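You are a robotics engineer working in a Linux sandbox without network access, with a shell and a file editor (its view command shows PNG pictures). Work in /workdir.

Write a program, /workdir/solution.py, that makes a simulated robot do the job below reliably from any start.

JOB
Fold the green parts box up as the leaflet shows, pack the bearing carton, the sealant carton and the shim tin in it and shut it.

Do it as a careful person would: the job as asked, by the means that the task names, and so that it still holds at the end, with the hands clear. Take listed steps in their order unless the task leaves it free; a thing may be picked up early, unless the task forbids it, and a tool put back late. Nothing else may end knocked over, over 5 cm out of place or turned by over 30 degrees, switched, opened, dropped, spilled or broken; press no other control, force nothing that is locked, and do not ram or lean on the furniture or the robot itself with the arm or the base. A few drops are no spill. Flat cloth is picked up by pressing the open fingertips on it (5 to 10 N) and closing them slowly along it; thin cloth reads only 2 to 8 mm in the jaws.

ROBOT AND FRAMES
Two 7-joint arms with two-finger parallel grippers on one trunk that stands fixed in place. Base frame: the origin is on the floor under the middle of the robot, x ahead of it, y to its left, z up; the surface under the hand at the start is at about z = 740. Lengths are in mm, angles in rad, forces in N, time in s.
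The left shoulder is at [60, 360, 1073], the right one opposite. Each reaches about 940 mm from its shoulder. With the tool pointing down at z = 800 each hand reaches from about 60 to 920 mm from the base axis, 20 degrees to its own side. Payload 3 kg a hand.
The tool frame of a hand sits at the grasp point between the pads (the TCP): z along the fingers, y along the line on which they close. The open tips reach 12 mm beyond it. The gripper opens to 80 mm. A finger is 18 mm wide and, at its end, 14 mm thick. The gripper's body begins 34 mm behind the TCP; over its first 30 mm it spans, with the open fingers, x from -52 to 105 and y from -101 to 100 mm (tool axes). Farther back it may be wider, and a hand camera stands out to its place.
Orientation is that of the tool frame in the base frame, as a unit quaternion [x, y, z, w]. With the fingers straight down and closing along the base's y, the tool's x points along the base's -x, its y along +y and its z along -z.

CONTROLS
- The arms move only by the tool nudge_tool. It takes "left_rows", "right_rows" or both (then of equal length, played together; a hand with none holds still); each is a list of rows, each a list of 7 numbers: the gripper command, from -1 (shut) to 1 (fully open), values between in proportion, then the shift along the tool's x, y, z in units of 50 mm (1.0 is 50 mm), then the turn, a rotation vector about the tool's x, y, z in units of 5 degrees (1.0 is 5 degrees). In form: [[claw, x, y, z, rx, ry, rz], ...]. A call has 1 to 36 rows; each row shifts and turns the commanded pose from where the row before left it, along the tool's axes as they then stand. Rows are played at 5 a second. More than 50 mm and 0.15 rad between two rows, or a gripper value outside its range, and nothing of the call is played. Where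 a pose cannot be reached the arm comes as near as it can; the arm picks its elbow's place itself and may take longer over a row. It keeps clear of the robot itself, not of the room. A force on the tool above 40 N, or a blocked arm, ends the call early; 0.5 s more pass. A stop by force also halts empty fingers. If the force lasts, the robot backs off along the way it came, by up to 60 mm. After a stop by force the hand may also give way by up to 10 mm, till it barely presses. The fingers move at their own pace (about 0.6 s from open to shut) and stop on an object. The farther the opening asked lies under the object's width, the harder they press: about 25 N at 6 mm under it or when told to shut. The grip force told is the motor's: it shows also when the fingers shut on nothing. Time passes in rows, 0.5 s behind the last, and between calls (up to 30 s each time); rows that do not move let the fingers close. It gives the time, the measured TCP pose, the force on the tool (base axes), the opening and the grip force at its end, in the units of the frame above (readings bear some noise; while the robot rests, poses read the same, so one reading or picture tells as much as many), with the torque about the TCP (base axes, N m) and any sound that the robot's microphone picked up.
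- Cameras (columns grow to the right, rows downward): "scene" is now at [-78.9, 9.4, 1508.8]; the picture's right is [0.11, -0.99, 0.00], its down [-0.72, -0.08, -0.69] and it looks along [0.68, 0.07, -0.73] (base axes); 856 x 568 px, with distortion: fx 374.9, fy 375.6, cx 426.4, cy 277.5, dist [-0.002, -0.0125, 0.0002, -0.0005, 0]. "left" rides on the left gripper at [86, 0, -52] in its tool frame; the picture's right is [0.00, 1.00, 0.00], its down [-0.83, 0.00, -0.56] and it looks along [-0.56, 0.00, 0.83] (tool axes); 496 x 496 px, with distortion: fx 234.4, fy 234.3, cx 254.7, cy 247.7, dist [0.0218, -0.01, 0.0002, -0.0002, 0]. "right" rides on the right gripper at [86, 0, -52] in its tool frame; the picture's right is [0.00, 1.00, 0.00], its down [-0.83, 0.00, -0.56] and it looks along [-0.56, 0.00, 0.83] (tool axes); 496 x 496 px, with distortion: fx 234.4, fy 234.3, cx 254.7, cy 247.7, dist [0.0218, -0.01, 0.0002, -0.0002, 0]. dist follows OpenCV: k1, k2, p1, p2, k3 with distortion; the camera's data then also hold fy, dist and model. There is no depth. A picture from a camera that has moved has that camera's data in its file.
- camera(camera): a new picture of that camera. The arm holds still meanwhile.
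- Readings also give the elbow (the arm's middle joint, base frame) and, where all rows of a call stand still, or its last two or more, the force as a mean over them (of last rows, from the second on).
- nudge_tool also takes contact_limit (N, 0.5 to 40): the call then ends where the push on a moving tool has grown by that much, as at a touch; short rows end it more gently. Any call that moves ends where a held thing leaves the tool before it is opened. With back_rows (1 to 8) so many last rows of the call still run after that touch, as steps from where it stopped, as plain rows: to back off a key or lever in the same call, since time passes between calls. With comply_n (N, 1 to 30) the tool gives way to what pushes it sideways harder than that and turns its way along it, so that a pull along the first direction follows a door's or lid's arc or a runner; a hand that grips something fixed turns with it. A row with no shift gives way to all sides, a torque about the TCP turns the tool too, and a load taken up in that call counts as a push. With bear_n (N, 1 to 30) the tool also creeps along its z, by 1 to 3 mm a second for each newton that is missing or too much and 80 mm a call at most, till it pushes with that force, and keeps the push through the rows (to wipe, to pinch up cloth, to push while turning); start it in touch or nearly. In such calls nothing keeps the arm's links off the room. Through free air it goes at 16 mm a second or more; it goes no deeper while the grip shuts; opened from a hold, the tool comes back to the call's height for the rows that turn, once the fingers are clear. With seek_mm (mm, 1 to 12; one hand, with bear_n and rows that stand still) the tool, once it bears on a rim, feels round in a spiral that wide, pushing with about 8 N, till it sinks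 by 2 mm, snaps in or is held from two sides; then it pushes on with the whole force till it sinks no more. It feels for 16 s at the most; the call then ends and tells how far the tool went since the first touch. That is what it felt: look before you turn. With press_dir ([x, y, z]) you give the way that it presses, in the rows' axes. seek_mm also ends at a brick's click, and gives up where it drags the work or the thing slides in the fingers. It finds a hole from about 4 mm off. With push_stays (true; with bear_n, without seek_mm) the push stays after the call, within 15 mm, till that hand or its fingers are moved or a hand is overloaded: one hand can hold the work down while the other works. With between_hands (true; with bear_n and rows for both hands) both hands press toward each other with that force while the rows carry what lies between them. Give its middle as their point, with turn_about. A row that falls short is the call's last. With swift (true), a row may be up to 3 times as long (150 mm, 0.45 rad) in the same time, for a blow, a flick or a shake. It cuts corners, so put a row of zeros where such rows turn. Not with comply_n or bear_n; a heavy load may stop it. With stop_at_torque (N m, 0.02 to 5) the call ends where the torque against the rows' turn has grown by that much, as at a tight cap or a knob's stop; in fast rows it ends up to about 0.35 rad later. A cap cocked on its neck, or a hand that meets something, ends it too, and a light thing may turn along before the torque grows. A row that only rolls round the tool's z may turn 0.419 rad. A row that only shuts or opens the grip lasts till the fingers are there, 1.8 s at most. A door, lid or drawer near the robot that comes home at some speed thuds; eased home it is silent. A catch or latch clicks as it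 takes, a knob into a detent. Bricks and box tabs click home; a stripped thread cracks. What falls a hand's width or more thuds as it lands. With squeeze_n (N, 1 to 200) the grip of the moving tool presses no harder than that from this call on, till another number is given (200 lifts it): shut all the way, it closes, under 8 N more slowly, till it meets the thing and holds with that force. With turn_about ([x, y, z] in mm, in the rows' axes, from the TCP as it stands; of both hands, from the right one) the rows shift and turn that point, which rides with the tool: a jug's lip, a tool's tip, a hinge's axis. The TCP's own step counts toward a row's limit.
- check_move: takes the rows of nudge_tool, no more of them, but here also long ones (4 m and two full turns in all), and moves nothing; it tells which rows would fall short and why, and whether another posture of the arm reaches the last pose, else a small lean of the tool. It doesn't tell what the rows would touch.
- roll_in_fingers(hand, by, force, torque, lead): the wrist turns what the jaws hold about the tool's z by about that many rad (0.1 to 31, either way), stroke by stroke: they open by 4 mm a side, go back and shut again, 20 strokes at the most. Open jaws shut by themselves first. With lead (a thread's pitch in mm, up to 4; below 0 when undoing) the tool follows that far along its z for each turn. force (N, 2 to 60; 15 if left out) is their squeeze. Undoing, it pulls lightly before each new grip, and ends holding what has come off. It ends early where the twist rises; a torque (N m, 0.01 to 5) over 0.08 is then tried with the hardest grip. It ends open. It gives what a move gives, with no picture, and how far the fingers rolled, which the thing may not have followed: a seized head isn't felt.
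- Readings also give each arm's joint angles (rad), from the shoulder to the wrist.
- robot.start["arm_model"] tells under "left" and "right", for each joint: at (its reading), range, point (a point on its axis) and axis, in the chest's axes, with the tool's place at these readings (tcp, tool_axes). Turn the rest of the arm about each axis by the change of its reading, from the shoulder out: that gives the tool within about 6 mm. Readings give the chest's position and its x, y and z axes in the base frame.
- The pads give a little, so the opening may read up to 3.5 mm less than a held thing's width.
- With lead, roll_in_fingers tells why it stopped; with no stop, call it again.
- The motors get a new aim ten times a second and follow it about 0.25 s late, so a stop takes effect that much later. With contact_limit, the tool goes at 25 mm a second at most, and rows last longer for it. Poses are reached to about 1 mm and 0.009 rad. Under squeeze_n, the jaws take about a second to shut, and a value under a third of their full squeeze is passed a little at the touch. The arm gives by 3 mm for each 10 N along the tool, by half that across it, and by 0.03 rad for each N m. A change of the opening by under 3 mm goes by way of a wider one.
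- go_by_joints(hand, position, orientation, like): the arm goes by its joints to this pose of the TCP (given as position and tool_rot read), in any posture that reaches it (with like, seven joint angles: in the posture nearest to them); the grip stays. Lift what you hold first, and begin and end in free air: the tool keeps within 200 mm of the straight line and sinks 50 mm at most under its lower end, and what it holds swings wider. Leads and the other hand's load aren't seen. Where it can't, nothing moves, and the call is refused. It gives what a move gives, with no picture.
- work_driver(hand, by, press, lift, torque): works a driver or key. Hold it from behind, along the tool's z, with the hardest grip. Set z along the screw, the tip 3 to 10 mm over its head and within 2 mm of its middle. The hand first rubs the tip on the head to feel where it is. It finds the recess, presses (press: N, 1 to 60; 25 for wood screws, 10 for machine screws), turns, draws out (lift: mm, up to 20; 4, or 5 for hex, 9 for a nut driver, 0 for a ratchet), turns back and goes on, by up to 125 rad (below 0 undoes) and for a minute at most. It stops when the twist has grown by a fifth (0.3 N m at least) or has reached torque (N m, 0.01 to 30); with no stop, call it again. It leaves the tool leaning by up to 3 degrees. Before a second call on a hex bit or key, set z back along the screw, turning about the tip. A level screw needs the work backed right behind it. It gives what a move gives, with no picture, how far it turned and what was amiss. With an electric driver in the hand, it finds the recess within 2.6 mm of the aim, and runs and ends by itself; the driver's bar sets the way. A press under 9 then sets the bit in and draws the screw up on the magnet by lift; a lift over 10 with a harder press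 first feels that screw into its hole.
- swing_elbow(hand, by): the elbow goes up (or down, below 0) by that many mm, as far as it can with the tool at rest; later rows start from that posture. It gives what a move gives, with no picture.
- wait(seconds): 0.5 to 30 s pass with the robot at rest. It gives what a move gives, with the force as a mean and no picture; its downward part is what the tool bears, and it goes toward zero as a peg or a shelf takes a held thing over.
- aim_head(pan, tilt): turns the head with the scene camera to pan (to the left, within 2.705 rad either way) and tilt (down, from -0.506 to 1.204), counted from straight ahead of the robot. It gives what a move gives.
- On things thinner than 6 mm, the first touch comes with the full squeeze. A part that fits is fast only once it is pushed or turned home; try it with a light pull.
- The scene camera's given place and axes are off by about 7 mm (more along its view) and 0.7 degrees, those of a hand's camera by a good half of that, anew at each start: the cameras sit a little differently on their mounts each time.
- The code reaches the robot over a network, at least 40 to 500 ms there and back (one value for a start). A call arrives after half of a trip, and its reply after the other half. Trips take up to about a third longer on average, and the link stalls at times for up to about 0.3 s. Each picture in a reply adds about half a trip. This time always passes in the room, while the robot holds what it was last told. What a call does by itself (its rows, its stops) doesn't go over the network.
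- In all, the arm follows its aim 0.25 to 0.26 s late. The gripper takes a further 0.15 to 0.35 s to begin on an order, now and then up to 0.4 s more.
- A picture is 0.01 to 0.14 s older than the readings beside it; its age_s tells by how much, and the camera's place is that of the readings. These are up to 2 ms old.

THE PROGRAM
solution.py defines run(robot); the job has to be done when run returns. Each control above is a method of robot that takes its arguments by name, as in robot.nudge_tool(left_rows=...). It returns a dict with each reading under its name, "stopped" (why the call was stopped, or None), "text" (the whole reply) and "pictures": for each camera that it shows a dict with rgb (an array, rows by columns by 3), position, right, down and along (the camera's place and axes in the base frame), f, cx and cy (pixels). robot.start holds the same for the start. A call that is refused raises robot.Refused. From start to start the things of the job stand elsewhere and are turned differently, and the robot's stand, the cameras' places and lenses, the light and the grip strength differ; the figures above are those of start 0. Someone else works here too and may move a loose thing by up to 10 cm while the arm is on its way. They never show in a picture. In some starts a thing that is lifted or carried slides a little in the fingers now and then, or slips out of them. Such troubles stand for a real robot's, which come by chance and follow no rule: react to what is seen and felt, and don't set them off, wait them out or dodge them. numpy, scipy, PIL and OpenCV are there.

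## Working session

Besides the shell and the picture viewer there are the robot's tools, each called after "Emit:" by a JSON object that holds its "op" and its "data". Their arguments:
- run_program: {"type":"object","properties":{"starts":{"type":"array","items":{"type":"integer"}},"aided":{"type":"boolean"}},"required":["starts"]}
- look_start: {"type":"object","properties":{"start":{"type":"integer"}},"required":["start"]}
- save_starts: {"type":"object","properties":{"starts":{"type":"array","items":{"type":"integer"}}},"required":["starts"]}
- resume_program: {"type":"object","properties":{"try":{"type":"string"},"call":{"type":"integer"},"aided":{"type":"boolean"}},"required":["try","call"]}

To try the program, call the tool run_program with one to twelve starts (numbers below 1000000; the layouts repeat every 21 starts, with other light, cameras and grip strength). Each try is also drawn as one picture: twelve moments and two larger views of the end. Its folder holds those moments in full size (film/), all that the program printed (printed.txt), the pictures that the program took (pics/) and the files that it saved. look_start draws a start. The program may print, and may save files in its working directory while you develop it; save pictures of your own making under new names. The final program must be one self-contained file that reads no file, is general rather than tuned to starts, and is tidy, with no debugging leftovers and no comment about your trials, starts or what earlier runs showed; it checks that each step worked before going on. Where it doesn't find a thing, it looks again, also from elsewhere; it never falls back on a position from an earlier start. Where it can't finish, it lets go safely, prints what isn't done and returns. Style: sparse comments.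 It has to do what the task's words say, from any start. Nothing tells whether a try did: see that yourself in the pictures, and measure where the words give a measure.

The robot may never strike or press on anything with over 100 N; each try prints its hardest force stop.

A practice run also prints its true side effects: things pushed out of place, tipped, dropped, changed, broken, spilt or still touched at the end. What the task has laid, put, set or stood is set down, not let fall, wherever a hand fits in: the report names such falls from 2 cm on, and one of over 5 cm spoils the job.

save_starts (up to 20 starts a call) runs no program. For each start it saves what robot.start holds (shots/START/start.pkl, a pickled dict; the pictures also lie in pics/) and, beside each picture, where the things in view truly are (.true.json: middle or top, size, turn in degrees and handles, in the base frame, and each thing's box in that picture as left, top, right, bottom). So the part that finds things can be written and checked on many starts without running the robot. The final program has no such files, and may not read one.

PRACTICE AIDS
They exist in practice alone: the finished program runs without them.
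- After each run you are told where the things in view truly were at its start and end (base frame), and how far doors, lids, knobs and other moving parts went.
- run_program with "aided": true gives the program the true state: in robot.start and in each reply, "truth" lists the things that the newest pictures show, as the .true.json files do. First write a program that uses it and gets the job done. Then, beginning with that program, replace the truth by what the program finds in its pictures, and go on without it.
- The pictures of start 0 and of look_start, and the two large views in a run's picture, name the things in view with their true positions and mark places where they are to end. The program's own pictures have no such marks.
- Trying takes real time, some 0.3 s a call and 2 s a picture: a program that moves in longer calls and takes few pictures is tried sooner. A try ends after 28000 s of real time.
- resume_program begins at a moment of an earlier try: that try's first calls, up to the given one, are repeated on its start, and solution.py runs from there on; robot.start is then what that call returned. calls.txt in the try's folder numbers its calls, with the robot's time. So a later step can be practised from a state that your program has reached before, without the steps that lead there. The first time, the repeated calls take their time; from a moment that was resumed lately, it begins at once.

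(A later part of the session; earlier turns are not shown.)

```bash
cd /workdir && cat src/a_core.py
```

```text
import re
from contextlib import suppress
from functools import cache
from itertools import product

import cv2
import numpy as np
from scipy.ndimage import map_coordinates
from scipy.optimize import least_squares
from scipy.spatial import ConvexHull
from scipy.spatial.transform import Rotation as Rot

TABLE = 740.0
TIP = 12.5
HANDS = ('left', 'right')
SHOULDER = {'left': np.array([60.0, 360.0]), 'right': np.array([60.0, -360.0])}
YAW_MID = {'left': -65.0, 'right': 65.0}
DOWN = Rot.from_quat([0, 1, 0, 0])
UP = np.array([0.0, 0.0, 1.0])


class Trouble(Exception):
    """The job can't go on."""


class Miss(Exception):
    """This go at a step has failed; it may be tried again."""


def vec(*a):
    return np.array(a, float)


def turn(axis, deg):
    return Rot.from_rotvec(np.radians(deg) * np.asarray(axis, float))


def wrap(deg, mid=0.0, span=360.0):
    return (deg - mid + span / 2) % span - span / 2 + mid


def cosd(deg):
    return np.cos(np.radians(deg))


def sind(deg):
    return np.sin(np.radians(deg))


def inward(hand, p):
    way = np.append(SHOULDER[hand] - p[:2], 0)
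    return way / np.linalg.norm(way)


def drawn_in(hand, p, radius=760):
    return p + inward(hand, p) * max(np.linalg.norm(p[:2] - SHOULDER[hand]) - radius, 0)


def attitude(yaw, lean=(0, 0)):
    """Fingers down, turned by yaw, with the wrist leant toward the level vector lean (degrees)."""
    return turn((-lean[1], lean[0], 0), 1) * turn(UP, yaw) * DOWN


def yaw_and_lean(hand, R):
    back = -R.apply(UP)
    side = np.hypot(back[0], back[1])
    lean = back[:2] / max(side, 1e-9) * np.degrees(np.arctan2(side, back[2]))
    x = (attitude(0, lean) * DOWN.inv()).inv().apply(-R.apply([1, 0, 0]))
    return wrap(np.degrees(np.arctan2(x[1], x[0])), YAW_MID[hand]), lean


def tip_drop(R, width=0):
    """How far the lowest corner of the fingers lies under the TCP."""
    return max(-R.apply([x, y, TIP])[2] for x in (-9, 9) for y in (-width / 2 - 14, width / 2 + 14))


class Frame:
    """Level frame on the table. For the box: u across, v toward the lid, origin under the floor's middle."""

    def __init__(self, x, y, yaw):
        self.origin = vec(x, y, TABLE)
        self.yaw = yaw
        self.R = turn(UP, yaw)

    def point(self, u, v, z=0):
        return self.origin + self.R.apply([u, v, z])

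    def way(self, u, v, z=0):
        return self.R.apply([u, v, z])

    def local(self, p):
        return self.R.inv().apply(p - self.origin)

    def tool(self, yaw, lean_u=0, lean_v=0):
        return self.R * attitude(yaw, (lean_u, lean_v))


class Arms:
    """Moves the hands through poses given in the base frame."""

    def __init__(self, robot):
        self.robot = robot
        self.reply = robot.start
        self.width = {h: float(np.clip(self.opening(h), 0, 80)) for h in HANDS}
        self.aim = {h: self.pose(h) for h in HANDS}
        self.readings = {h: 1 for h in HANDS}
        self.clicks = 0

    def note(self, reply):
        self.reply = reply
        self.clicks += (reply.get('heard') or '').count('click')

    def pose(self, hand):
        return vec(*self.reply[hand + '_position']), Rot.from_quat(self.reply[hand + '_tool_rot'])

    def force(self, hand):
        return vec(*self.reply.get(hand + '_mean force', self.reply[hand + '_force']))

    def opening(self, hand):
        return self.reply[hand + '_grip_width']

    def plan(self, paths, step):
        """Cut the paths into equally many short steps (position, orientation, opening)."""
        trail = {h: [(*self.aim[h], self.width[h])] for h in paths}
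        for goals in zip(*paths.values()):
            legs = [(h, p - trail[h][-1][0], (trail[h][-1][1].inv() * R).as_rotvec(), w) for h, (p, R, *w) in zip(paths, goals)]
            n = int(np.ceil(max(max(1, np.linalg.norm(d) / step - 1e-6, np.linalg.norm(spin) / 0.14) for _, d, spin, _ in legs)))
            for h, d, spin, w in legs:
                p0, R0, w0 = trail[h][-1]
                trail[h] += [(p0 + d * i / n, R0 * Rot.from_rotvec(spin * i / n), w[0] if w else w0) for i in range(1, n + 1)]
        return trail

    def play(self, paths, step=40, press=None, free=False, **options):
        """paths: for each hand equally many (position, orientation[, opening]). True if all was played."""
        trail = self.plan(paths, step)
        first = next(iter(paths))
        if press is not None:
            options['press_dir'] = self.aim[first][1].inv().apply(press).tolist()
        for i in range(0, len(trail[first]) - 1, 36):
            parts = {h: trail[h][i:i + 37] for h in paths}
            rows = {h + '_rows': [[float(x) for x in (w / 40 - 1, *R0.inv().apply(p - p0) / 50, *np.degrees((R0.inv() * R).as_rotvec()) / 5)]
                                  for (p0, R0, _), (p, R, w) in zip(part, part[1:])] for h, part in parts.items()}
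            self.note(self.robot.nudge_tool(**rows, **options))
            text = self.reply['text']
            cut = bool(self.reply['stopped']) or 'out of reach' in text
            for h, part in parts.items():
                self.aim[h], self.width[h] = part[-1][:2], part[-1][2]
                if cut and 'as much as was asked' not in text:
                    self.aim[h], self.readings[h] = self.pose(h), 0
                elif cut or 'bear_n' in options:
                    self.aim[h], self.readings[h] = (self.pose(h)[0], self.aim[h][1]), 0
                elif free and np.linalg.norm(self.force(h)) < 2.5:
                    self.resync(h)
            row = re.search(r'stopped in row (\d+).{0,20}the held thing left', text)
            if row and i + int(row[1]) < len(trail[first]) - 1:
                return self.play({h: trail[h][i + int(row[1]) + 1:] for h in paths}, 49, press, free, **options)
            if cut:
                return bool(row)
        return True

    def resync(self, hand):
        """In free air the readings scatter about the commanded pose, so their mean is taken for it."""
        self.readings[hand] = min(self.readings[hand] + 1, 4)
        (p, R), (p1, R1), k = self.aim[hand], self.pose(hand), 1 / self.readings[hand]
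        self.aim[hand] = (p + k * (p1 - p), R * Rot.from_rotvec(k * (R.inv() * R1).as_rotvec()))

    def must(self, paths, **options):
        if not self.play(paths, **options):
            raise Miss

    def go(self, hand, p, R=None, width=None, **options):
        R = self.aim[hand][1] if R is None else R
        return self.play({hand: [(p, R, self.width[hand] if width is None else width)]}, **options)

    def shift(self, hand, d, **options):
        return self.go(hand, self.aim[hand][0] + d, **options)

    def stay(self, hand, rows=3, width=None, **options):
        return self.play({hand: [(*self.aim[hand], self.width[hand] if width is None else width)] * rows}, **options)

    def grip(self, hand, width, squeeze=200):
        """Set the fingers and wait till they stand still."""
        for _ in range(6):
            before = self.opening(hand)
            self.stay(hand, 4, width, squeeze_n=squeeze)
            now = self.opening(hand)
            if abs(now - width) < 1.5 or abs(now - before) < 0.5:
                break
        return now

    def wait(self, seconds):
        self.note(self.robot.wait(seconds=seconds))

    def flight(self, hand, p, R, width, over):
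        p0, R0 = self.aim[hand]
        a, b = (vec(q[0], q[1], max(q[2], TABLE + TIP + over)) for q in (p0, p))
        (yaw0, lean0), (yaw1, lean1) = yaw_and_lean(hand, R0), yaw_and_lean(hand, R)
        path = [(a, R0, self.width[hand])]
        for t in (1 / 3, 2 / 3, 1):
            path.append((a + t * (b - a), attitude(yaw0 + t * (yaw1 - yaw0), lean0 + t * (lean1 - lean0)), width))
        return path + [(p, R, width)]

    def fly(self, goals, over=95, slack=4, step=48):
        """Up, across and down to the goals (position, orientation, opening) of one hand or both."""
        for _ in range(2):
            self.play({h: self.flight(h, *goal, over) for h, goal in goals.items()}, step, free=True)
            if self.reply['stopped'] and 'force' in self.reply['stopped']:
                break
            if all(np.linalg.norm(self.pose(h)[0] - goal[0]) < slack for h, goal in goals.items()):
                return
        raise Miss

    def retire(self, hand, p):
        """Take the open hand to a place high over the bench, by its joints if the wrist has wound up."""
        if abs(self.reply[hand + '_joint angles'][4]) < 1.5:
            with suppress(Miss):
                return self.fly({hand: (p, attitude(0), 80)}, 180, 40)
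        self.shift(hand, max(TABLE + 200 - self.aim[hand][0][2], 5) * UP, width=80)
        with suppress(self.robot.Refused):
            self.note(self.robot.go_by_joints(hand=hand, position=p.tolist(), orientation=[0, 1, 0, 0], like=[0, 0.3, 0, 1.9, 0, 1, 0]))
        self.aim[hand], self.readings[hand] = self.pose(hand), 1

    def touch(self, hand, d, force=3):
        """Creep along d; True if something was met."""
        return not self.shift(hand, d, step=1.5, contact_limit=force)

    def lean_on(self, hand, force):
        """Press down harder, to about this force. The arm gives outward under load, so it is drawn in as well."""
        f = self.force(hand)
        more = max(force - f[2], 0)
        self.shift(hand, np.append(f[:2] / 5, -more / 2.1) + 0.1 * more * inward(hand, self.aim[hand][0]), step=1)
```

```bash
cd /workdir && cat src/b_see.py
```

```text
def mirrored(half):
    return half + [(-u, v) for u, v in half[::-1]]


def cut_pattern():
    """The flat blank. For each panel: its parent, a point on its crease, the way it runs from there, its outline."""
    panels = {
        'floor': (None, (0, 0), (0, 1), mirrored([(91.5, -96.5), (91.5, 96.5)])),
        'front': ('floor', (0, -96.5), (0, -1), mirrored([(92.5, -96.5), (92.5, -149.5)])),
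        'top': ('front', (0, -149.5), (0, -1), mirrored([(88.5, -149.5), (88.5, -156.2)])),
        'inner': ('top', (0, -156.2), (0, -1), mirrored([(87.2, -156.2), (87.2, -207.6), (66, -207.6), (66, -210.6), (34, -210.6), (34, -207.6)])),
        'back': ('floor', (0, 96.5), (0, 1), mirrored([(92.5, 96.5), (92.5, 149.6)])),
        'lid': ('back', (0, 149.6), (0, 1), mirrored([(87.4, 149.6), (87.4, 332.5)])),
        'flap': ('lid', (0, 332.5), (0, 1), mirrored([(82, 332.5), (70, 376.6)])),
    }
    for su in (-1, 1):
        panels['side', su] = ('floor', (su * 91.5, 0), (su, 0), [(su * u, v) for u, v in ((91.5, -93), (144.1, -93), (144.1, 93), (91.5, 93))])
        wing = (87.4, 156), (102.4, 161), (117.4, 178), (131.4, 206), (131.4, 308), (87.4, 325)
        panels['wing', su] = ('lid', (su * 87.4, 0), (su, 0), [(su * u, v) for u, v in wing])
        for sv in (-1, 1):
            ear = (95, 93), (142.3, 93), (142.3, 134), (131.7, 153.2), (95, 153.2)
            panels['ear', su, sv] = (('side', su), (0, sv * 93), (0, sv), [(su * u, sv * v) for u, v in ear])
    return panels


class Card:
    """The blank as hinged panels. A state is x, y, yaw and then each crease's angle."""
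    PANELS = cut_pattern()
    NAMES = list(PANELS)

    def __init__(self):
        self.planes, samples = [], []
        for k, (_, crease, way, outline) in enumerate(self.PANELS.values()):
            outline = np.array(outline, float)
            self.planes.append(ConvexHull(outline).equations)
            sense = np.sign(cv2.contourArea(outline.astype(np.float32), True))
            for a, b in zip(outline, np.roll(outline, -1, axis=0)):
                length = np.linalg.norm(b - a)
                along = (b - a) / length
                out = sense * vec(along[1], -along[0])
                for t in np.linspace(2.5, length - 2.5, int(length / 5)) * (length > 10):
                    p = a + t * along
                    samples += [(k, (*p, z), (*along, 0), (*out, 0), (0, 0, z - 1.5), not self.covers(p + 0.5 * out)) for z in (0, 3)] if length > 10 else []
        self.panel, self.point, self.along, self.out, self.face, self.cut = map(np.array, zip(*samples))

    def covers(self, p):
        return any(cv2.pointPolygonTest(np.float32(outline), tuple(p), False) > 0 for *_, outline in self.PANELS.values())

    def place(self, state):
        Rs, ts = [turn(UP, state[2]).as_matrix()], [vec(*state[:2], TABLE)]
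        for (parent, crease, way, _), angle in zip(list(self.PANELS.values())[1:], state[3:]):
            k, R, pivot = self.NAMES.index(parent), turn((way[1], -way[0], 0), angle).as_matrix(), vec(*crease, 1.5)
            Rs.append(Rs[k] @ R)
            ts.append(ts[k] + Rs[k] @ (pivot - R @ pivot))
        return np.array(Rs), np.array(ts)

    def points(self, state, pick, offset=0):
        Rs, ts = self.place(state)
        return np.einsum('nij,nj->ni', Rs[self.panel[pick]], self.point[pick] + offset) + ts[self.panel[pick]]

    def visible(self, state, view, pick, anywhere=False):
        """Those of the picked rim points at which the camera should see the green end."""
        Rs, ts = self.place(state)
        eyes = np.einsum('kji,kj->ki', Rs, view.position - ts)
        sight = eyes[self.panel[pick]] - self.point[pick]
        span = np.linalg.norm(sight, axis=1)
        facing = (sight * self.face[pick]).sum(axis=1) > 0.1 * span
        cut_shows = self.cut[pick] & (3 * view.picture['f'] * (sight * self.out[pick]).sum(axis=1) > 0.8 * span ** 2)
        pick, cut_shows = pick[facing], cut_shows[facing]

        def met(offset, nearest):
            P, hits = self.points(state, pick, offset), np.zeros(len(pick), bool)
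            for k, (R, t, eye, planes) in enumerate(zip(Rs, ts, eyes, self.planes)):
                Q = (P - t) @ R
                share = (1.5 - Q[:, 2]) / (eye[2] - Q[:, 2] + 1e-9)
                hit = Q[:, :2] + share[:, None] * (eye[:2] - Q[:, :2])
                hits |= (self.panel[pick] != k) & (share > nearest) & (share < 1) & ((hit @ planes[:, :2].T + planes[:, 2]).max(axis=1) < 1.5)
            return hits
        out = self.out[pick]
        bare = ~met(3.5 * out, -np.inf) | (cut_shows & ~met(2 * out - self.face[pick], -0.002))
        return pick[bare & ~met(0, 0.002) & (anywhere | view.shows(self.points(state, pick)))]


class View:
    def __init__(self, camera, picture, mount):
        self.camera, self.picture, self.mount = camera, picture, mount
        self.position = vec(*picture['position'])
        self.axes = np.array([picture[k] for k in ('right', 'down', 'along')], float)
        self.rgb = cv2.GaussianBlur(np.float32(picture['rgb']), (0, 0), 0.7)
        # Hues are measured against the bench's wood, so that light and colour cast drop out.
        r, g, b = cv2.split(np.log(self.rgb + 8))
        warm, yellow = r - g, g - b
        wood = (warm > 0.02) & (warm < 0.45) & (yellow > 0.15) & (yellow < 0.7)
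        warm0, yellow0, light0 = [np.median(c[wood]) for c in (warm, yellow, g)] if wood.mean() > 0.02 else (0.15, 0.27, 5)
        warm, yellow, light = warm - warm0, yellow - yellow0, g - light0

        def over(*terms):
            return np.clip(0.5 + 6 * np.minimum.reduce(terms), 0, 1)
        self.green = np.clip(np.minimum((-warm - 0.12) / 0.3, (yellow + 0.3) / 0.15), 0, 1)
        orange = np.maximum(over(warm - 0.25, yellow - 0.02), over(warm - 0.11, yellow + 0.2 - 0.33 * warm, warm - yellow - 0.06))
        self.colours = {'orange': orange, 'red': over(warm - 0.16, 0.3 * warm - yellow - 0.21), 'blue': over(-warm - 0.2, -yellow - 0.38),
                        'white': over(-yellow - 0.12, 0.3 - np.abs(warm + 0.14), light + 0.5)}

    def rays(self, P):
        c = Rot.from_rotvec(np.radians(self.mount[3:])).apply((P - self.position) @ self.axes.T - self.mount[:3])
        return np.clip(c[:, :2] / np.maximum(c[:, 2:], 1e-3), -2, 2)

    def pixels(self, P):
        pic, (x, y) = self.picture, self.rays(P).T
        k1, k2, p1, p2, k3 = pic.get('dist', (0,) * 5)
        r = x * x + y * y
        s = 1 + r * (k1 + r * (k2 + r * k3))
        return np.stack([pic['f'] * (x * s + 2 * p1 * x * y + p2 * (r + 2 * x * x)) + pic['cx'],
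                         pic.get('fy', pic['f']) * (y * s + p1 * (r + 2 * y * y) + 2 * p2 * x * y) + pic['cy']], axis=1)

    def shows(self, P):
        """Within the picture and, for a hand's camera, not behind the open fingers."""
        (x, y), q = self.rays(P).T, self.pixels(P)
        inside = (q > 4).all(axis=1) & (q < vec(*self.green.shape[::-1]) - 5).all(axis=1) & (np.hypot(x, y) < 1.5)
        return inside & ((self.camera == 'scene') | (y < np.interp(np.abs(x), [0.32, 0.34, 0.68, 1.1], [0.88, 0.26, 0.26, 0.6])))

    def sample(self, image, q):
        return map_coordinates(image, [q[..., 1], q[..., 0]], order=1, mode='nearest')

    def border(self, q, normal, window):
        """How far along each normal the green ends (pixels); nan where it doesn't within the window."""
        steps = np.arange(-window - 2, window + 2.1, 0.5)
        line = q[:, None] + steps[:, None] * normal[:, None]
        green, tint = self.sample(self.green, line), self.sample(self.rgb[..., 1] - self.rgb[..., 0], line)
        drop = (tint[:, :-2] - tint[:, 2:])[:, 3:-3]
        ends = (green[:, :-8] > 0.6) & (np.minimum(green[:, 6:-2], green[:, 8:]) < 0.4)
        ends &= (drop >= np.roll(drop, 1, axis=1)) & (drop >= np.roll(drop, -1, axis=1)) & (drop > 1.5)
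        ends[:, [0, -1]] = False
        i, rows = np.argmin(np.where(ends, np.abs(steps[4:-4]), np.inf), axis=1), np.arange(len(q))
        a, b, c = drop[rows, i - 1], drop[rows, i], drop[rows, (i + 1) % drop.shape[1]]
        return np.where(ends[rows, i], steps[4:-4][i] + 0.25 * (a - c) / np.minimum(a - 2 * b + c, -1e-6), np.nan)


class BoxFinder:
    """Fits the hinged panels to the rims of the green in the pictures."""

    def __init__(self):
        self.card = Card()
        self.state = np.zeros(2 + len(Card.NAMES))

    def index(self, name):
        return 2 + Card.NAMES.index(name)

    def __getitem__(self, name):
        return self.state[self.index(name)]

    def __setitem__(self, name, angle):
        self.state[self.index(name)] = angle

    def match(self, state, view, window, pick=None):
        card = self.card
        pick = card.visible(state, view, np.arange(len(card.cut)) if pick is None else pick)
        q = view.pixels(card.points(state, pick))
        along = view.pixels(card.points(state, pick, card.along[pick])) - q
        normal = np.stack([along[:, 1], -along[:, 0]], axis=1) / np.linalg.norm(along, axis=1, keepdims=True)
        normal *= np.sign(((view.pixels(card.points(state, pick, card.out[pick])) - q) * normal).sum(axis=1, keepdims=True))
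        return pick, q, normal, view.border(q, normal, window)

    def search(self, views, reach, step, spin, turn_step):
        """Try a grid of places and turns for the one with green just inside the rims and none just outside."""
        card, state = self.card, self.state
        centre = Frame(*state[:3]).point(0, 85)
        shifts = np.array([(x, y, 0) for x, y in product(np.arange(-reach, reach + 1, step), repeat=2)], float)
        spins = np.arange(-spin, spin + 0.1, turn_step)
        score = np.zeros((len(spins), len(shifts)))
        for view in views:
            pick = card.visible(state, view, np.arange(len(card.cut)), anywhere=True)[::3]
            for sign, (i, angle) in product((1, -1), enumerate(spins)):
                P = turn(UP, angle).apply(card.points(state, pick, -sign * (step * 0.7 + 2) * card.out[pick]) - centre) + centre
                q = view.pixels((P + shifts[:, None]).reshape(-1, 3))
                score[i] += sign * view.sample(view.green, q).reshape(len(shifts), -1).sum(axis=1)
        i, j = np.unravel_index(score.argmax(), score.shape)
        state[:2] = (centre + shifts[j] + turn(UP, spins[i]).apply(Frame(*state[:3]).origin - centre))[:2]
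        state[2] += spins[i]

    def swing(self, views, names, options):
        """Set these creases to that of the options which the rims beyond them agree with best."""
        card, ks = self.card, [self.index(name) for name in names]
        state = self.state.copy()
        state[ks] += 10
        rim = np.flatnonzero(np.linalg.norm(card.points(state, slice(None)) - card.points(self.state, slice(None)), axis=1) > 1.5)
        options, scores = [self.state[ks], *options], []
        for state[ks] in options:
            scores.append(sum(np.nan_to_num(1 - (self.match(state, v, 3, rim)[3] / 3.5) ** 2, nan=-0.6).sum() for v in views))
        scores[0] += 3
        self.state[ks] = options[int(np.argmax(scores))]

    def refine(self, views, windows=(7, 4, 3, 3), mounts=()):
        """Least squares on the state, and on the cameras' mounts if these are given. Returns the share of the rim that fits."""
        n = len(self.state)
        x = prior = np.concatenate([self.state, np.zeros(6 * len(mounts))])
        spread = np.array([50, 50, 20] + [2.5 if abs(self[k]) > 0.5 and k != 'top' else 0.01 for k in Card.NAMES[1:]] + [3, 3, 3, 0.4, 0.4, 0.4] * len(mounts))
        for window in windows:
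            matches = []
            for view in views:
                pick, q, normal, off = self.match(x[:n], view, window)
                ok = np.isfinite(off)
                matches.append((view, pick[ok], q[ok] + off[ok, None] * normal[ok], normal[ok]))

            def errors(x):
                for mount, values in zip(mounts, x[n:].reshape(-1, 6)):
                    mount[:] = values
                P = self.card.points(x[:n], slice(None))
                return np.concatenate([((v.pixels(P[pick]) - q) * normal).sum(axis=1) for v, pick, q, normal in matches] + [(x - prior) / spread])
            x = least_squares(errors, x, bounds=(prior - 4 * spread, prior + 4 * spread), loss='soft_l1', f_scale=0.7, x_scale=spread, max_nfev=7).x
            errors(x)
        self.state = x[:n]
        seen = np.concatenate([np.abs(self.match(self.state, view, 2)[3]) < 1.4 for view in views])
        return seen.mean() if len(seen) > 40 else 0


THINGS = {'sealant carton': ((115, 32, 21), 'orange'), 'bearing carton': ((52, 52, 19), 'blue'), 'shim tin': ((53, 53, 19), 'red')}
BENCH = np.stack(np.meshgrid(np.arange(440, 1100, 4.0), np.arange(-520, 760, 4.0), [TABLE], indexing='ij'), axis=-1)[:, :, 0]


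def from_above(view, image, height=0):
    """The image laid onto a level plane over the bench; nan where the view doesn't reach."""
    P = BENCH.reshape(-1, 3) + height * UP
    return np.where(view.shows(P), view.sample(image, view.pixels(P)), np.nan).reshape(BENCH.shape[:2])


def outline(name, margin, n=28):
    """Points round a thing's top; for the tin, round its label."""
    ring = np.stack([cosd(np.arange(n) * 360 / n), sind(np.arange(n) * 360 / n)], axis=1)
    if name == 'shim tin':
        return ring * (22 + margin)
    return ring / np.abs(ring).max(axis=1, keepdims=True) * (vec(*THINGS[name][0][:2]) / 2 + margin)


def likeness(view, name, poses, floor, margin):
    """How well the thing's colours fill its top and end at its rim, for each (x, y, yaw); 1 at best."""
    (_, _, height), colour = THINGS[name]
    own = view.colours[colour]
    body = own if name == 'shim tin' else np.maximum(own, view.colours['white'])
    c, s = cosd(poses[:, 2:]), sind(poses[:, 2:])

    def read(image, points, z):
        x, y = poses[:, :1] + c * points[:, 0] - s * points[:, 1], poses[:, 1:2] + s * points[:, 0] + c * points[:, 1]
        P = np.stack([x, y, np.full_like(x, TABLE + floor + z)], axis=-1).reshape(-1, 3)
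        return np.where(view.shows(P), view.sample(image, view.pixels(P)), 0.4 * (image is body)).reshape(x.shape)
    inner, outer = outline(name, -margin), outline(name, margin)
    beyond = np.minimum(read(body, outer, 0), read(body, outer, height))
    tint = read(own, np.concatenate([inner * 0.5, inner * 0.85]), height).mean(axis=1)
    return (read(body, inner, height).mean(axis=1) - beyond.mean(axis=1)) * np.minimum(tint / 0.25, 1)


def find_thing(view, name, floor=0):
    """(likeness, x, y, yaw) of the best match for the thing in this view."""
    (length, width, height), colour = THINGS[name]
    mask = cv2.morphologyEx(np.uint8(from_above(view, view.colours[colour], floor + height) > 0.5), cv2.MORPH_CLOSE, np.ones((3, 3)))
    _, _, stats, centres = cv2.connectedComponentsWithStats(mask)
    yaws = [0] if name == 'shim tin' else np.arange(0, 90 if length == width else 180, 9)
    found = [(0, 0, 0, 0)]
    for area, centre in zip(stats[1:, 4] * 16, centres[1:]):
        if 0.15 < area / (length * width) < 3:
            x, y = BENCH[0, 0, :2] + 4 * centre[::-1]
            poses = np.array(list(product(x + np.arange(-24, 25, 4), y + np.arange(-24, 25, 4), yaws)))
            best = poses[likeness(view, name, poses, floor, 4).argmax()]
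            poses = best + np.array(list(product(np.arange(-4, 5), np.arange(-4, 5), np.arange(-7.5, 8, 1.5) * (len(yaws) > 1))))
            fine, wide = likeness(view, name, poses, floor, 2), likeness(view, name, poses, floor, 3.5)
            found.append((wide.max(), *np.average(poses, axis=0, weights=np.exp(40 * (fine + wide - (fine + wide).max())))))
    return max(found)


def room_map(views, box):
    """How far each spot of the bench is from anything big and white or green that isn't the blank: the leaflets."""
    maps = np.array([from_above(v, np.maximum(v.colours['white'], v.green)) for v in views])
    solid = np.nansum(maps, axis=0) > 0.5 * np.maximum(np.isfinite(maps).sum(axis=0), 1)
    u, v, _ = box.local(BENCH.reshape(-1, 3)).T
    solid &= ((np.abs(u) > 160) | (v < -225) | (v > 392)).reshape(solid.shape) & (BENCH[..., 0] > 800)
    _, labels, stats, _ = cv2.connectedComponentsWithStats(cv2.morphologyEx(np.uint8(solid), cv2.MORPH_OPEN, np.ones((7, 7))))
    return 4 * cv2.distanceTransform(np.uint8((labels == 0) | (stats[labels, 4] < 300)), cv2.DIST_L2, 3).clip(0, 500)


class Eyes:
    def __init__(self, robot):
        self.robot = robot
        self.mounts = {camera: np.zeros(6) for camera in (*HANDS, 'scene')}

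    def views(self, *cameras):
        return [View(c, self.robot.camera(camera=c)['pictures'][c], self.mounts[c]) for c in cameras]
```

```bash
cd /workdir && cat src/c_fold.py
```

```text
FINGER = np.array([(x, y * max(14, 14 - (z + 7) * 2 / 3), z) for x in (-9, 9) for y in (-1, 1) for z in np.arange(TIP, -26, -2)])
BLANK_PLACE = Frame(640, 130, -2)
TRAY_PLACE = Frame(640, -35, -3)


class Pusher:
    """Poses of the shut fingers at a crease: r is measured outward from it, z up from the table."""

    def __init__(self, origin, out, along, R, drift=0):
        self.origin, self.out, self.along, self.R, self.drift = origin, out, along, R, drift

    def pose(self, r, z, roll=15, skew=0, corner=1):
        Q = turn(np.cross(UP, self.along), roll) * turn(np.cross(self.along, self.out), skew)
        side = corner * 14 * self.along
        return self.origin + r * self.out + z * UP + side - Q.apply(side - 9 * self.out - TIP * UP), Q * self.R, 0

    def on_flap(self, length, angle):
        r = length - 10
        if angle < 75:
            p, R, _ = self.pose(length * cosd(angle) - 2, length * sind(angle) - 12)
        else:
            p, R, _ = self.pose(r * cosd(angle), 1.5 + r * sind(angle) - 1.5 * cosd(angle))
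        return p + np.interp(angle, [55, 90], [0, self.drift]) * self.along, R, 0


def arc(start, end, step=7):
    return np.linspace(start, end, int(abs(end - start) / step) + 2)[1:]


def between(a, b, t):
    return Frame(*(a.origin + t * (b.origin - a.origin))[:2], a.yaw + t * (b.yaw - a.yaw))


class Folder:
    """Sees and folds the box."""

    def __init__(self, arms, eyes):
        self.arms, self.eyes = arms, eyes
        self.fit = BoxFinder()

    @property
    def box(self):
        return Frame(*self.fit.state[:3])

    def find_blank(self):
        """Find the flat blank, and calibrate both hand cameras on it from three sides. Returns those views."""
        arms, eyes, fit = self.arms, self.eyes, self.fit
        for attempt in range(3):
            if attempt:
                arms.fly({h: (vec(500, s * (200 + 120 * attempt), 1040), attitude(0), 80) for h, s in zip(HANDS, (1, -1))})
            for mount in eyes.mounts.values():
                mount[:] = 0
            views = eyes.views('scene', *HANDS)
            fit.state[:3] = 700, 200, 0
            fit.search(views, 260 + 60 * attempt, 20, 42 + 24 * attempt, 6)
            fit.search(views, 18, 6, 6, 2)
            lid, front = np.minimum(self.box.point(-20, 240), (660, 560, TABLE)), np.minimum(self.box.point(-20, -150), (660, 80, TABLE))
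            views = []
            for yaw, height in ((0, 230), (80, 160), (150, 200)):
                arms.fly({'left': (lid + height * UP, attitude(-yaw), 80), 'right': (front + height * UP, attitude(yaw), 80)}, slack=40)
                views += eyes.views(*HANDS)
            fit.search(views, 18, 6, 6, 2)
            if fit.refine(views, (16, 11, 7, 5, 4, 3), [eyes.mounts[h] for h in HANDS]) > 0.7:
                return views
        raise Trouble('the flat box was not found')

    def look(self, *creases):
        """Measure the box's place and angles; the named creases may have turned far."""
        fit, tall = self.fit, self.fit['back'] > 0.5 or 'lid' in creases
        known = fit.state.copy()
        for attempt in range(3):
            fit.state = known.copy()
            spots = [('left', (-140, 200, 290), 0), ('right', (-140, -110, 290), 0)] if tall else [('left', (0, 235, 220), -90), ('right', (0, -110, 220), 90)]
            self.part()
            for hand, (u, v, z), yaw in spots[::-1] if self.box.local(self.arms.aim['right'][0])[1] > 50 else spots:
                p = drawn_in(hand, self.box.point(u + 20 * attempt, v, z + 35 * attempt))
                with suppress(Miss):
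                    self.arms.fly({hand: (p, self.box.tool(yaw), 80)}, z - 30, 40)
            views = self.eyes.views(*HANDS)
            if attempt:
                fit.search(views + self.eyes.views('scene'), 140, 14, 30, 5)
            if self.measure(views, creases) > 0.6:
                return
        raise Trouble('the box is no longer seen as it should be')

    def part(self):
        """Take the lifted hands apart, so that they can rise and turn freely."""
        aim = self.arms.aim
        short = 270 - (aim['left'][0] - aim['right'][0])[1]
        if short > 10:
            self.arms.play({h: [(aim[h][0] + vec(0, short * share, 0), aim[h][1])] for h, share in zip(HANDS, (0.3, -0.7))}, free=True)

    def measure(self, views, creases):
        fit = self.fit
        for _ in range(2):
            fit.search(views, 24, 6, 10, 2)
            fit.refine(views, (7, 4))
            for name in creases:
                if name == 'inner':
                    fit.swing(views, ('front', 'top', 'inner'), [(90, 80, 100), (35, 17, 6), *product(range(30, 75, 4), (30, 55), (45, 60, 75))])
                elif name == 'front':
                    fit.swing(views, ('front', 'top', 'inner'), [(0, 0, 0), *product(range(3, 75, 3), [17], [6])])
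                elif name == 'lid':
                    fit.swing(views, ('back', 'lid'), [(a, b - a) for a, b in product(range(0, 91, 6), range(0, 184, 3)) if -7 < b - a < min(2 * a, 97)])
                else:
                    fit.swing(views, [name], np.arange(-20 if name[0] == 'ear' else 0, 125, 5))
            quality = fit.refine(views, (5, 3, 3))
            if quality > 0.8:
                break
        return quality

    def back_off(self):
        arms = self.arms
        for hand in HANDS:
            if arms.width[hand] < 1.5 < arms.opening(hand):
                arms.grip(hand, 40)
            arms.shift(hand, max(TABLE + 130 - arms.aim[hand][0][2], 20) * UP, free=True)

    def achieve(self, what, done, act, *creases, tries=4):
        """Act and look, till it is done."""
        for _ in range(tries):
            if done():
                return
            try:
                act()
            except Miss:
                self.back_off()
            self.look(*creases)
        if not done():
            raise Trouble(what + ' did not work')

    def near(self, place, distance, spin):
        return np.linalg.norm(self.box.origin - place.origin) < distance and abs(self.box.yaw - place.yaw) < spin

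    def hold(self, hand, u, v, R, force=28, draw=0.1):
        """Pin the card to the table with the fingertips."""
        arms, drop = self.arms, tip_drop(R)
        arms.fly({hand: (self.box.point(u, v, drop + 12), R, 0)})
        p = self.box.point(u, v, drop + 1.5)
        arms.go(hand, p, R, step=4.5)
        # The arm gives outward under load; drawing it in cancels that.
        path = [(p + draw * force * inward(hand, p) * min(i / 4, 1), R) for i in range(9)]
        arms.play({hand: path}, press=-UP, bear_n=force, push_stays=True)
        if arms.force(hand)[2] < force / 2:
            raise Miss

    def let_go(self, hand):
        p, R = self.arms.aim[hand]
        self.arms.play({hand: [(p + 15 * UP, R), (p + 95 * UP, R)]}, free=True)

    def prise(self, hand, pusher, length, height, force):
        """Lift a flat flap by its edge: one corner of the fingertip starts it, the other steps under."""
        arms = self.arms
        arms.fly({hand: pusher.pose(length + 7, 8, 0, 5, -1)})
        arms.play({hand: [pusher.pose(length + 6, 2, 0, 5, -1)]}, step=3, free=True)
        arms.play({hand: [pusher.pose(length + 5, 0, 0, 5, -1), pusher.pose(length, 0, 0, 5, -1)]}, step=2.5)

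        def reach(z):
            return np.sqrt(length ** 2 - z ** 2)
        path = [pusher.pose(length, 0, 0, 5, -1)] * 6
        path += [pusher.pose(reach(z), z, np.degrees(np.arcsin(z / 28)), 5, -1) for z in np.linspace(0, 7.2, 7)[1:]]
        path += [pusher.pose(reach(7.2), 7.2, 15, skew, -1) for skew in (2.5, 0)]
        path += [pusher.pose(reach(7.2), 0, 15, skew) for skew in (-2.5, -5)]
        path += [pusher.pose(reach(z), z - 7.2, 15, -5) for z in np.linspace(9, height, 16)]
        self.bear_along(hand, pusher, path, force)

    def heave(self, hand, pusher, length, start, end, force, under=1.5):
        """Take a flap that stands a little off the table further up, with the finger well under its edge."""
        arms = self.arms
        clear = (arms.aim[hand][0] - pusher.pose(length + 4, 0)[0]) @ pusher.out
        arms.play({hand: [(arms.aim[hand][0] - min(clear, 0) * pusher.out, arms.aim[hand][1])]}, step=8, free=True)
        arms.play({hand: [pusher.pose(length + 4, under + 4), pusher.pose(length + 2, under)]}, step=8, free=True)
        path = [pusher.pose(length * cosd(a), under + length * (sind(a) - sind(start))) for a in np.linspace(start, end, 20)]
        arms.play({hand: path[:1]}, step=2)
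        self.bear_along(hand, pusher, path[:1] * 6 + path[1:], force)

    def bear_along(self, hand, pusher, path, force):
        self.arms.play({hand: path}, press=-pusher.out, bear_n=force)
        if (path[-1][0] - self.arms.pose(hand)[0]) @ pusher.out > 32:
            raise Miss

    def lift_flap(self, hand, pusher, length, angle):
        """Bring a flap up to about 55 degrees, or the finger to one that stands so already."""
        if angle < 9:
            self.prise(hand, pusher, length, 0.66 * length, 8.5)
        else:
            self.arms.fly({hand: pusher.pose(length + 6, 20)})
        if angle < 42:
            self.heave(hand, pusher, length, max(angle - 3, 14), 55, 6.8)

    def fold_flap(self, hand, pusher, length, angle, top):
        """Card springs back to about 0.6 of its bend, so the flap is held well past upright for a while."""
        arms = self.arms
        self.lift_flap(hand, pusher, length, angle)
        arms.play({hand: [pusher.on_flap(length, a) for a in arc(56, top)]}, step=12)
        arms.wait(7)
        arms.play({hand: [pusher.on_flap(length, a) for a in arc(top, 75, 10)] + [pusher.on_flap(length, 50)]})
        arms.shift(hand, 55 * UP, free=True)

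    def carry(self):
        """Take the blank by its two ends and slide it to where both hands reach all of it."""
        arms, box, goal = self.arms, self.box, BLANK_PLACE

        def ends(box, gap, z):
            goals = {}
            for hand, u, v, yaw in (('left', 40, 386 + gap, -90), ('right', -40, -219 - gap, 90)):
                R = box.tool(yaw, -15)
                goals[hand] = (box.point(u, v, z + tip_drop(R)), R, 0)
            return goals
        arms.fly(ends(box, 9, 10))
        arms.play({h: [g] for h, g in ends(box, 9, 2).items()}, step=4, free=True)
        arms.play({h: [ends(box, 7, 0.2)[h], ends(box, -2.5, 0.2)[h]] for h in HANDS}, step=3)
        n = int(np.linalg.norm(goal.origin - box.origin) / 12 + abs(goal.yaw - box.yaw) / 2) + 2
        arms.must({h: [ends(between(box, goal, t), -2.5, 0.2)[h] for t in np.linspace(0, 1, n)[1:]] for h in HANDS})
        arms.play({h: [ends(goal, 5, 0.5)[h]] for h in HANDS}, step=3)
        self.fit.state[:3] = *goal.origin[:2], goal.yaw
        arms.play({h: [ends(goal, 8, 95)[h]] for h in HANDS}, free=True)

    def place_blank(self):
        self.achieve('sliding the blank into reach', lambda: self.near(BLANK_PLACE, 25, 9), self.carry)

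    def fold_side(self, su):
        self.place_blank()
        box, fit = self.box, self.fit
        hand, other = HANDS if su > 0 else HANDS[::-1]
        R = box.tool(-180 if su > 0 else 0)
        self.arms.fly({hand: (box.point(su * 160, su * 60, 110), R, 0)})
        if su > 0:
            self.hold(other, -30, -48, box.tool(0, 0, -20))
        else:
            self.hold(other, 30, 42, box.tool(-180, 14, 17), draw=0.16)
        self.fold_flap(hand, Pusher(box.point(su * 91.5, su * 25), box.way(su, 0), box.way(0, su), R, 20), 53, fit['side', su], 163)
        fit['side', su], fit['ear', su, 1], fit['ear', su, -1] = 87, -14, -14
        self.let_go(other)

    def fold_ear(self, hand, su, sv, top):
        box, arms = self.box, self.arms
        R = box.tool(0, 0, sv * 20)
        hull = (box.R.inv() * R).apply(FINGER)

        def at(angle, height, spare=0):
            finger = hull[hull[:, 2] + tip_drop(R) + min(height, 18) < 54]
            swing = turn(UP, su * sv * angle)
            out = swing.apply([su, 0, 0])
            p = vec(su * 91.5, sv * 93, height + tip_drop(R)) + 42 * swing.apply([0, sv, 0])
            return box.point(*(p + (1.5 + spare - (finger @ out).min()) * out)), R, 0
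        arms.fly({hand: at(-15, 14, 22)})
        arms.play({hand: [at(a, np.interp(a, [20, 100], [14, 18])) for a in arc(-15, top, 10)]}, contact_limit=10)
        arms.wait(4)
        path = [at(a, np.interp(a, [110, top], [14, 18])) for a in arc(top, 60, 10)]
        if sv < 0:
            # Bending the ear draws the side wall outward, so that is nudged upright again.
            path += [(box.point(su * u, v, 18 + tip_drop(R)), R) for u, v in ((114, -122), (114, -76), (103, -76), (99, -76), (99, -76), (110, -76))]
        arms.play({hand: path + [(path[-1][0] + 75 * UP, R)]}, step=14, free=True)
        self.fit['ear', su, sv] = 84

    def fold_ears(self, sv):
        self.place_blank()
        box = self.box
        hand, other = HANDS if sv > 0 else HANDS[::-1]
        self.arms.fly({hand: (box.point(0, sv * 150, 120), box.tool(0, 0, sv * 20), 0)})
        self.hold(other, 0, -180 if sv > 0 else 135, box.tool(sv * 90, 0, -sv * 10), 24)
        for su in (1, -1):
            if self.fit['ear', su, sv] < 72:
                self.fold_ear(hand, su, sv, 146)
        self.let_go(other)

    def raise_front(self):
        box, arms, fit = self.box, self.arms, self.fit
        arms.fly({'right': (box.point(0, -230, 110), box.tool(90), 0)})
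        self.hold('left', 0, 50, box.tool(0), 22)
        pusher = Pusher(box.point(0, -96.5), box.way(0, -1), box.way(-1, 0), box.tool(90))
        if fit['front'] < 9:
            self.prise('right', pusher, 111, 72, 4)
        self.heave('right', pusher, 111, 13, 55, 3.5, 6)
        arms.play({'right': [pusher.pose(110 * cosd(a) - 1.5, 110 * sind(a) - 20) for a in arc(56, 102, 5)]})
        arms.play({'right': [pusher.pose(110 * cosd(a), 110 * sind(a) - 20) for a in arc(100, 45, 8)] + [pusher.pose(105, 100)]})
        fit['front'], fit['top'], fit['inner'] = 40, 17, 6
        self.let_go('left')

    def astride(self, s, z, w=56, lean=0):
        """The right hand over the front wall: its inner pad stands s inside the crease, that fingertip z over the table."""
        R = self.box.tool(0, 0, -lean)
        return self.box.point(0, -96.5 + s, z) - R.apply([0, w / 2, TIP]), R, w

    def roll_front(self):
        """One finger rolls the inner wall over the ears, and the jaws draw both walls together."""
        arms, fit, at = self.arms, self.fit, self.astride
        arms.clicks = 0
        arms.fly({'right': at(-110, 100)})
        self.hold('left', 0, 125, self.box.tool(-90, 0, 12), 24)
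        if fit['top'] + fit['inner'] < 60:
            path = [at(-105, 60)] + [at(108 * cosd(180 - a) - 16, 108 * sind(a) - 14) for a in arc(50, 90, 8)]
            path += [at(42 * cosd(a) - 10, 57 + 42 * sind(a)) for a in arc(80, 35, 10)] + [at(33, 72), at(40, 65), at(42, 58), at(39, 51), at(32, 44)]
        else:
            # The wall is hooked over already: the outer finger raises it first.
            path = [at(-70, 85, 76, 30), at(-20, 64, 76, 30), at(62, 78, 76, 30)] + [at(36, 63, 44, 30)] * 5 + [at(32, 44, 44)]
        fit['front'], fit['top'], fit['inner'] = 50, 35, 60
        # Spiralling in keeps the narrow top steep, so that the tabs pass over the floor.
        arms.must({'right': path + [at(25, 38), at(19, 34), at(19, 34)]}, step=7)
        for s, z, w, narrower in ((23, 33, 56, 44), (22, 31, 44, 33), (21, 28, 33, 23), (15, 24, 23, 14)):
            arms.go('right', *at(s, z, w), step=5)
            if arms.grip('right', narrower) > max(narrower + 5, 26):
                raise Miss
        self.let_go('left')

    def lock_front(self):
        """With both walls pinched, the palm presses on their top till the tabs click home."""
        arms, fit, at = self.arms, self.fit, self.astride
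        if fit['front'] < 80:
            self.roll_front()
        else:
            arms.fly({'right': at(22, 24, 36)})
        for z, squeeze in ((17, 8), (19, 16), (22, 200)):
            arms.go('right', at(3.5, z, 0)[0])
            if arms.grip('right', 0, squeeze) < 11:
                break
        else:
            raise Miss
        arms.grip('right', 0, 8)
        arms.go('right', at(3.5, 9, 0)[0], step=3)
        for force in (20, 30, 34, 35.5, 35.5, 35.5):
            arms.lean_on('right', force)
            arms.wait(0.5 if force < 32 else 3)
            if arms.clicks >= 2 and (force > 35 or arms.pose('right')[0][2] < TABLE + 22.6):
                break
        fit['front'], fit['top'], fit['inner'] = 90, 80, 100
        for su in (-1, 1):
            fit['side', su], fit['ear', su, -1] = 89.5, 90
        arms.go('right', at(3.5, 14, 0)[0], step=4)
        self.release_front(60)

    def release_front(self, width):
        self.arms.grip('right', width)
        self.arms.shift('right', 90 * UP, free=True)

    def drag(self):
        """Pull the tray by its front wall till the lid lies in reach of both hands."""
        box, arms, goal = self.box, self.arms, TRAY_PLACE
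        arms.fly({'right': (box.point(0, -93, 75 + TIP), box.tool(0), 36)})
        arms.must({'right': [(box.point(0, -93, 22 + TIP), box.tool(0))]}, step=12, contact_limit=12)
        if not 6 < arms.grip('right', 0) < 13:
            raise Miss
        arms.must({'right': [(goal.point(0, -93, 22 + TIP), goal.tool(0))]}, step=15)
        self.fit.state[:3] = *goal.origin[:2], goal.yaw
        self.release_front(44)

    def place_tray(self, distance=18):
        self.achieve('pulling the tray into reach', lambda: self.near(TRAY_PLACE, distance, 5.5), self.drag)

    def fold_wing(self, su):
        self.place_tray()
        box, angle = self.box, self.fit['wing', su]
        hand, other = HANDS if su > 0 else HANDS[::-1]
        R = box.tool(-180 if su > 0 else 0)
        self.arms.fly({'left': (box.point(100, 370, 130), box.tool(-180), 0)})
        if su > 0:
            self.hold(other, -48, 228, box.tool(0, -10, -21))
        else:
            self.arms.fly({'right': (box.point(-160, 150, 110), R, 0)})
            self.hold(other, 45, 285, box.tool(-180, 20, 20), draw=0.16)
        pusher = Pusher(box.point(su * 87.4, 256 + su * 24), box.way(su, 0), box.way(0, su), R, 10)
        self.fold_flap(hand, pusher, 44, angle, 160 if angle < 70 else 162)
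        self.fit['wing', su] = 90
        self.let_go(other)

    def fold_tuck(self):
        """The flap is bent no further than needed: its spring is what holds the lid shut."""
        self.place_tray()
        box, arms = self.box, self.arms
        arms.fly({'left': (box.point(0, 400, 110), box.tool(-90), 0)})
        self.hold('right', 0, 194, box.tool(0, 0, -20))
        pusher = Pusher(box.point(0, 332.5), box.way(0, 1), box.way(1, 0), box.tool(-90))
        self.lift_flap('left', pusher, 44.5, self.fit['flap'])
        R = box.tool(-90, 0, 12)

        def at(a):
            return box.point(0, 332.5 + 34 * cosd(a) + 1.5 * sind(a), 1.5 + 34 * sind(a)) - R.apply([-9, 0, TIP]), R, 0
        arms.play({'left': [pusher.on_flap(44.5, 68)] + [at(a) for a in arc(72, 112)]}, step=12)
        arms.wait(4)
        arms.play({'left': [at(a) for a in arc(112, 40, 10)]})
        arms.shift('left', 70 * UP, free=True)
        self.fit['flap'] = 65
        self.let_go('right')

    def hold_tray(self):
        """Press the tray down with the right palm across both side walls."""
        arms, R = self.arms, self.box.tool(90, 0, -15)
        p = self.box.point(0, -62, 54.5) - R.apply([20, 0, -34])
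        arms.fly({'right': (p + 14 * UP, R, 0)})
        arms.go('right', p + 4 * UP, step=3)
        arms.touch('right', -8 * UP, 2)
        arms.stay('right', 9, press=-UP, bear_n=24, push_stays=True)

    def raise_back(self):
        """Lift the lid by its flap, kept taut so that the back wall's crease gives and not the lid's."""
        box, arms, fit = self.box, self.arms, self.fit
        start, bend = fit['back'] + fit['lid'], fit['flap'] + 4

        def pinch(angle, r=30):
            span = np.interp(angle, [0, 25, 70], [236, 235.5, 234.8])
            flap = angle + min(bend, np.interp(angle, [0, 50, 91], [70, 56, 16]))
            way = vec(0, 96.5, 1.5) + span * vec(0, cosd(angle), sind(angle)) + r * vec(0, cosd(flap), sind(flap))
            return box.point(*way), box.tool(0, 0, 90 - flap)
        arms.fly({'left': (*pinch(start, 75), 32)}, 95 + 4 * start)
        self.hold_tray()
        arms.play({'left': [pinch(start)]}, step=10)
        if not 0.8 < arms.grip('left', 0) < 7:
            raise Miss
        arms.play({'left': [pinch(a) for a in arc(start, 91, 4)]})
        arms.wait(8)
        arms.play({'left': [pinch(a) for a in arc(91, 34, 4)]})
        arms.grip('left', 40)
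        arms.play({'left': [pinch(34, 110)]}, free=True)
        fit['back'], fit['lid'] = 34, 0
        self.let_go('right')

    def fold(self):
        """Steps 2 to 7 of the leaflet."""
        fit = self.fit
        self.place_blank()
        for su in (-1, 1):
            self.achieve('folding a side up', lambda: fit['side', su] > 80, lambda: self.fold_side(su), ('side', su))
        for sv in (1, -1):
            self.achieve('folding the ears in', lambda: min(fit['ear', su, sv] for su in (-1, 1)) >= 72, lambda: self.fold_ears(sv),
                         ('ear', -1, sv), ('ear', 1, sv))
        self.achieve('raising the front wall', lambda: fit['front'] > 28, self.raise_front, 'front')
        self.achieve('locking the front wall', lambda: fit['front'] > 83 and self.arms.clicks >= 2, self.lock_front, 'inner')
        for su in (-1, 1):
            self.achieve('folding a wing up', lambda: fit['wing', su] > 84, lambda: self.fold_wing(su), ('wing', su))
        self.achieve('folding the flap up', lambda: fit['flap'] > 52, self.fold_tuck, 'flap')
        self.achieve('raising the back wall', lambda: fit['back'] + fit['lid'] > 26, self.raise_back, 'lid', 'flap')

    def on_lid(self, angle, reach=None):
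        """The open left hand with its nearer finger on the lid; angle 0 is flat open, 180 shut."""
        wall = min(angle - max(self.fit['lid'], 0) - 6, 90) if angle < 140 else 90
        near = np.interp(angle, [150, 156, 162], [82.5, 78, 84]) / cosd(min(180 - angle, 89))
        reach = reach or min(np.interp(angle, [75, 100], [172, 155]), near)
        R = self.box.tool(0, 0, np.interp(angle, [45, 90], [35, 25]))
        normal = self.box.way(0, sind(angle), -cosd(angle))
        p = self.box.point(0, 96.5 + 53.1 * cosd(wall) + reach * cosd(angle), 1.5 + 53.1 * sind(wall) + reach * sind(angle))
        return p + (1.5 + max(0, -R.apply([0, 14, 0]) @ normal)) * normal - R.apply([0, -54, TIP]), R, 80

    def on_tuck(self, angle, tuck, reach):
        """The shut right fingers on the lid's flap."""
        R, way = self.box.tool(90, 0, -25), angle + tuck
        p = vec(0, 96.5, 54.6) + 183 * vec(0, cosd(angle), sind(angle)) + reach * vec(0, cosd(way), sind(way)) + 1.5 * vec(0, sind(way), -cosd(way))
        return self.box.point(*p) - R.apply([-9, 0, TIP]), R, 0

    def shut_lid(self):
        """The left hand swings the lid over and ends with a finger behind the back wall; the right tucks the flap in."""
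        box, arms, fit, lid = self.box, self.arms, self.fit, self.on_lid
        start, aside = np.clip(fit['back'] + fit['lid'] - 12, 25, 150), (box.point(0, -185, 110), box.tool(90, 0, -25), 0)
        arms.fly({'right': aside})
        arms.fly({'left': lid(start, 235 if start < 100 else None)}, 300)
        arms.play({'left': [lid(a) for a in (start, *arc(start, max(start, 110), 5))]}, step=15)
        arms.must({'left': [lid(a) for a in arc(max(start, 110), 162, 2)]}, contact_limit=8)
        for tuck in (110, 114, 118):
            arms.play({'right': [self.on_tuck(162, a, np.interp(a, [60, 100], [32, 27])) for a in arc(-10, tuck, 8)]}, contact_limit=10)
            shares = np.linspace(0, 1, 10)[1:]
            arms.play({'left': [lid(162 + 11 * t) for t in shares], 'right': [self.on_tuck(162 + 7 * t, tuck, 27 - 5 * t) for t in shares]})
            SHOW(self, '  in', 'right')
            arms.play({'right': [aside]}, step=15)
            down = any(arms.go('left', *lid(182), step=1.5, contact_limit=12) for _ in range(3))
            arms.wait(10)
            SHOW(self, '  shut', 'right')
            # A flap that has missed lies on the front wall and holds the lid up.
            if down and arms.force('left')[2] < 6.5:
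                break
            arms.play({'left': [lid(a) for a in arc(178, 162, 4)]})
        p, R = arms.aim['left']
        arms.play({'left': [(p + box.way(0, 20, 80), R), (p + box.way(0, 150, 190), R)]}, step=20, free=True)
        fit['back'], fit['lid'], fit['flap'] = 89, 92, 87

    def shut(self):
        self.achieve('shutting the lid', lambda: self.fit['back'] + self.fit['lid'] > 173, self.shut_lid, 'lid', tries=3)
```

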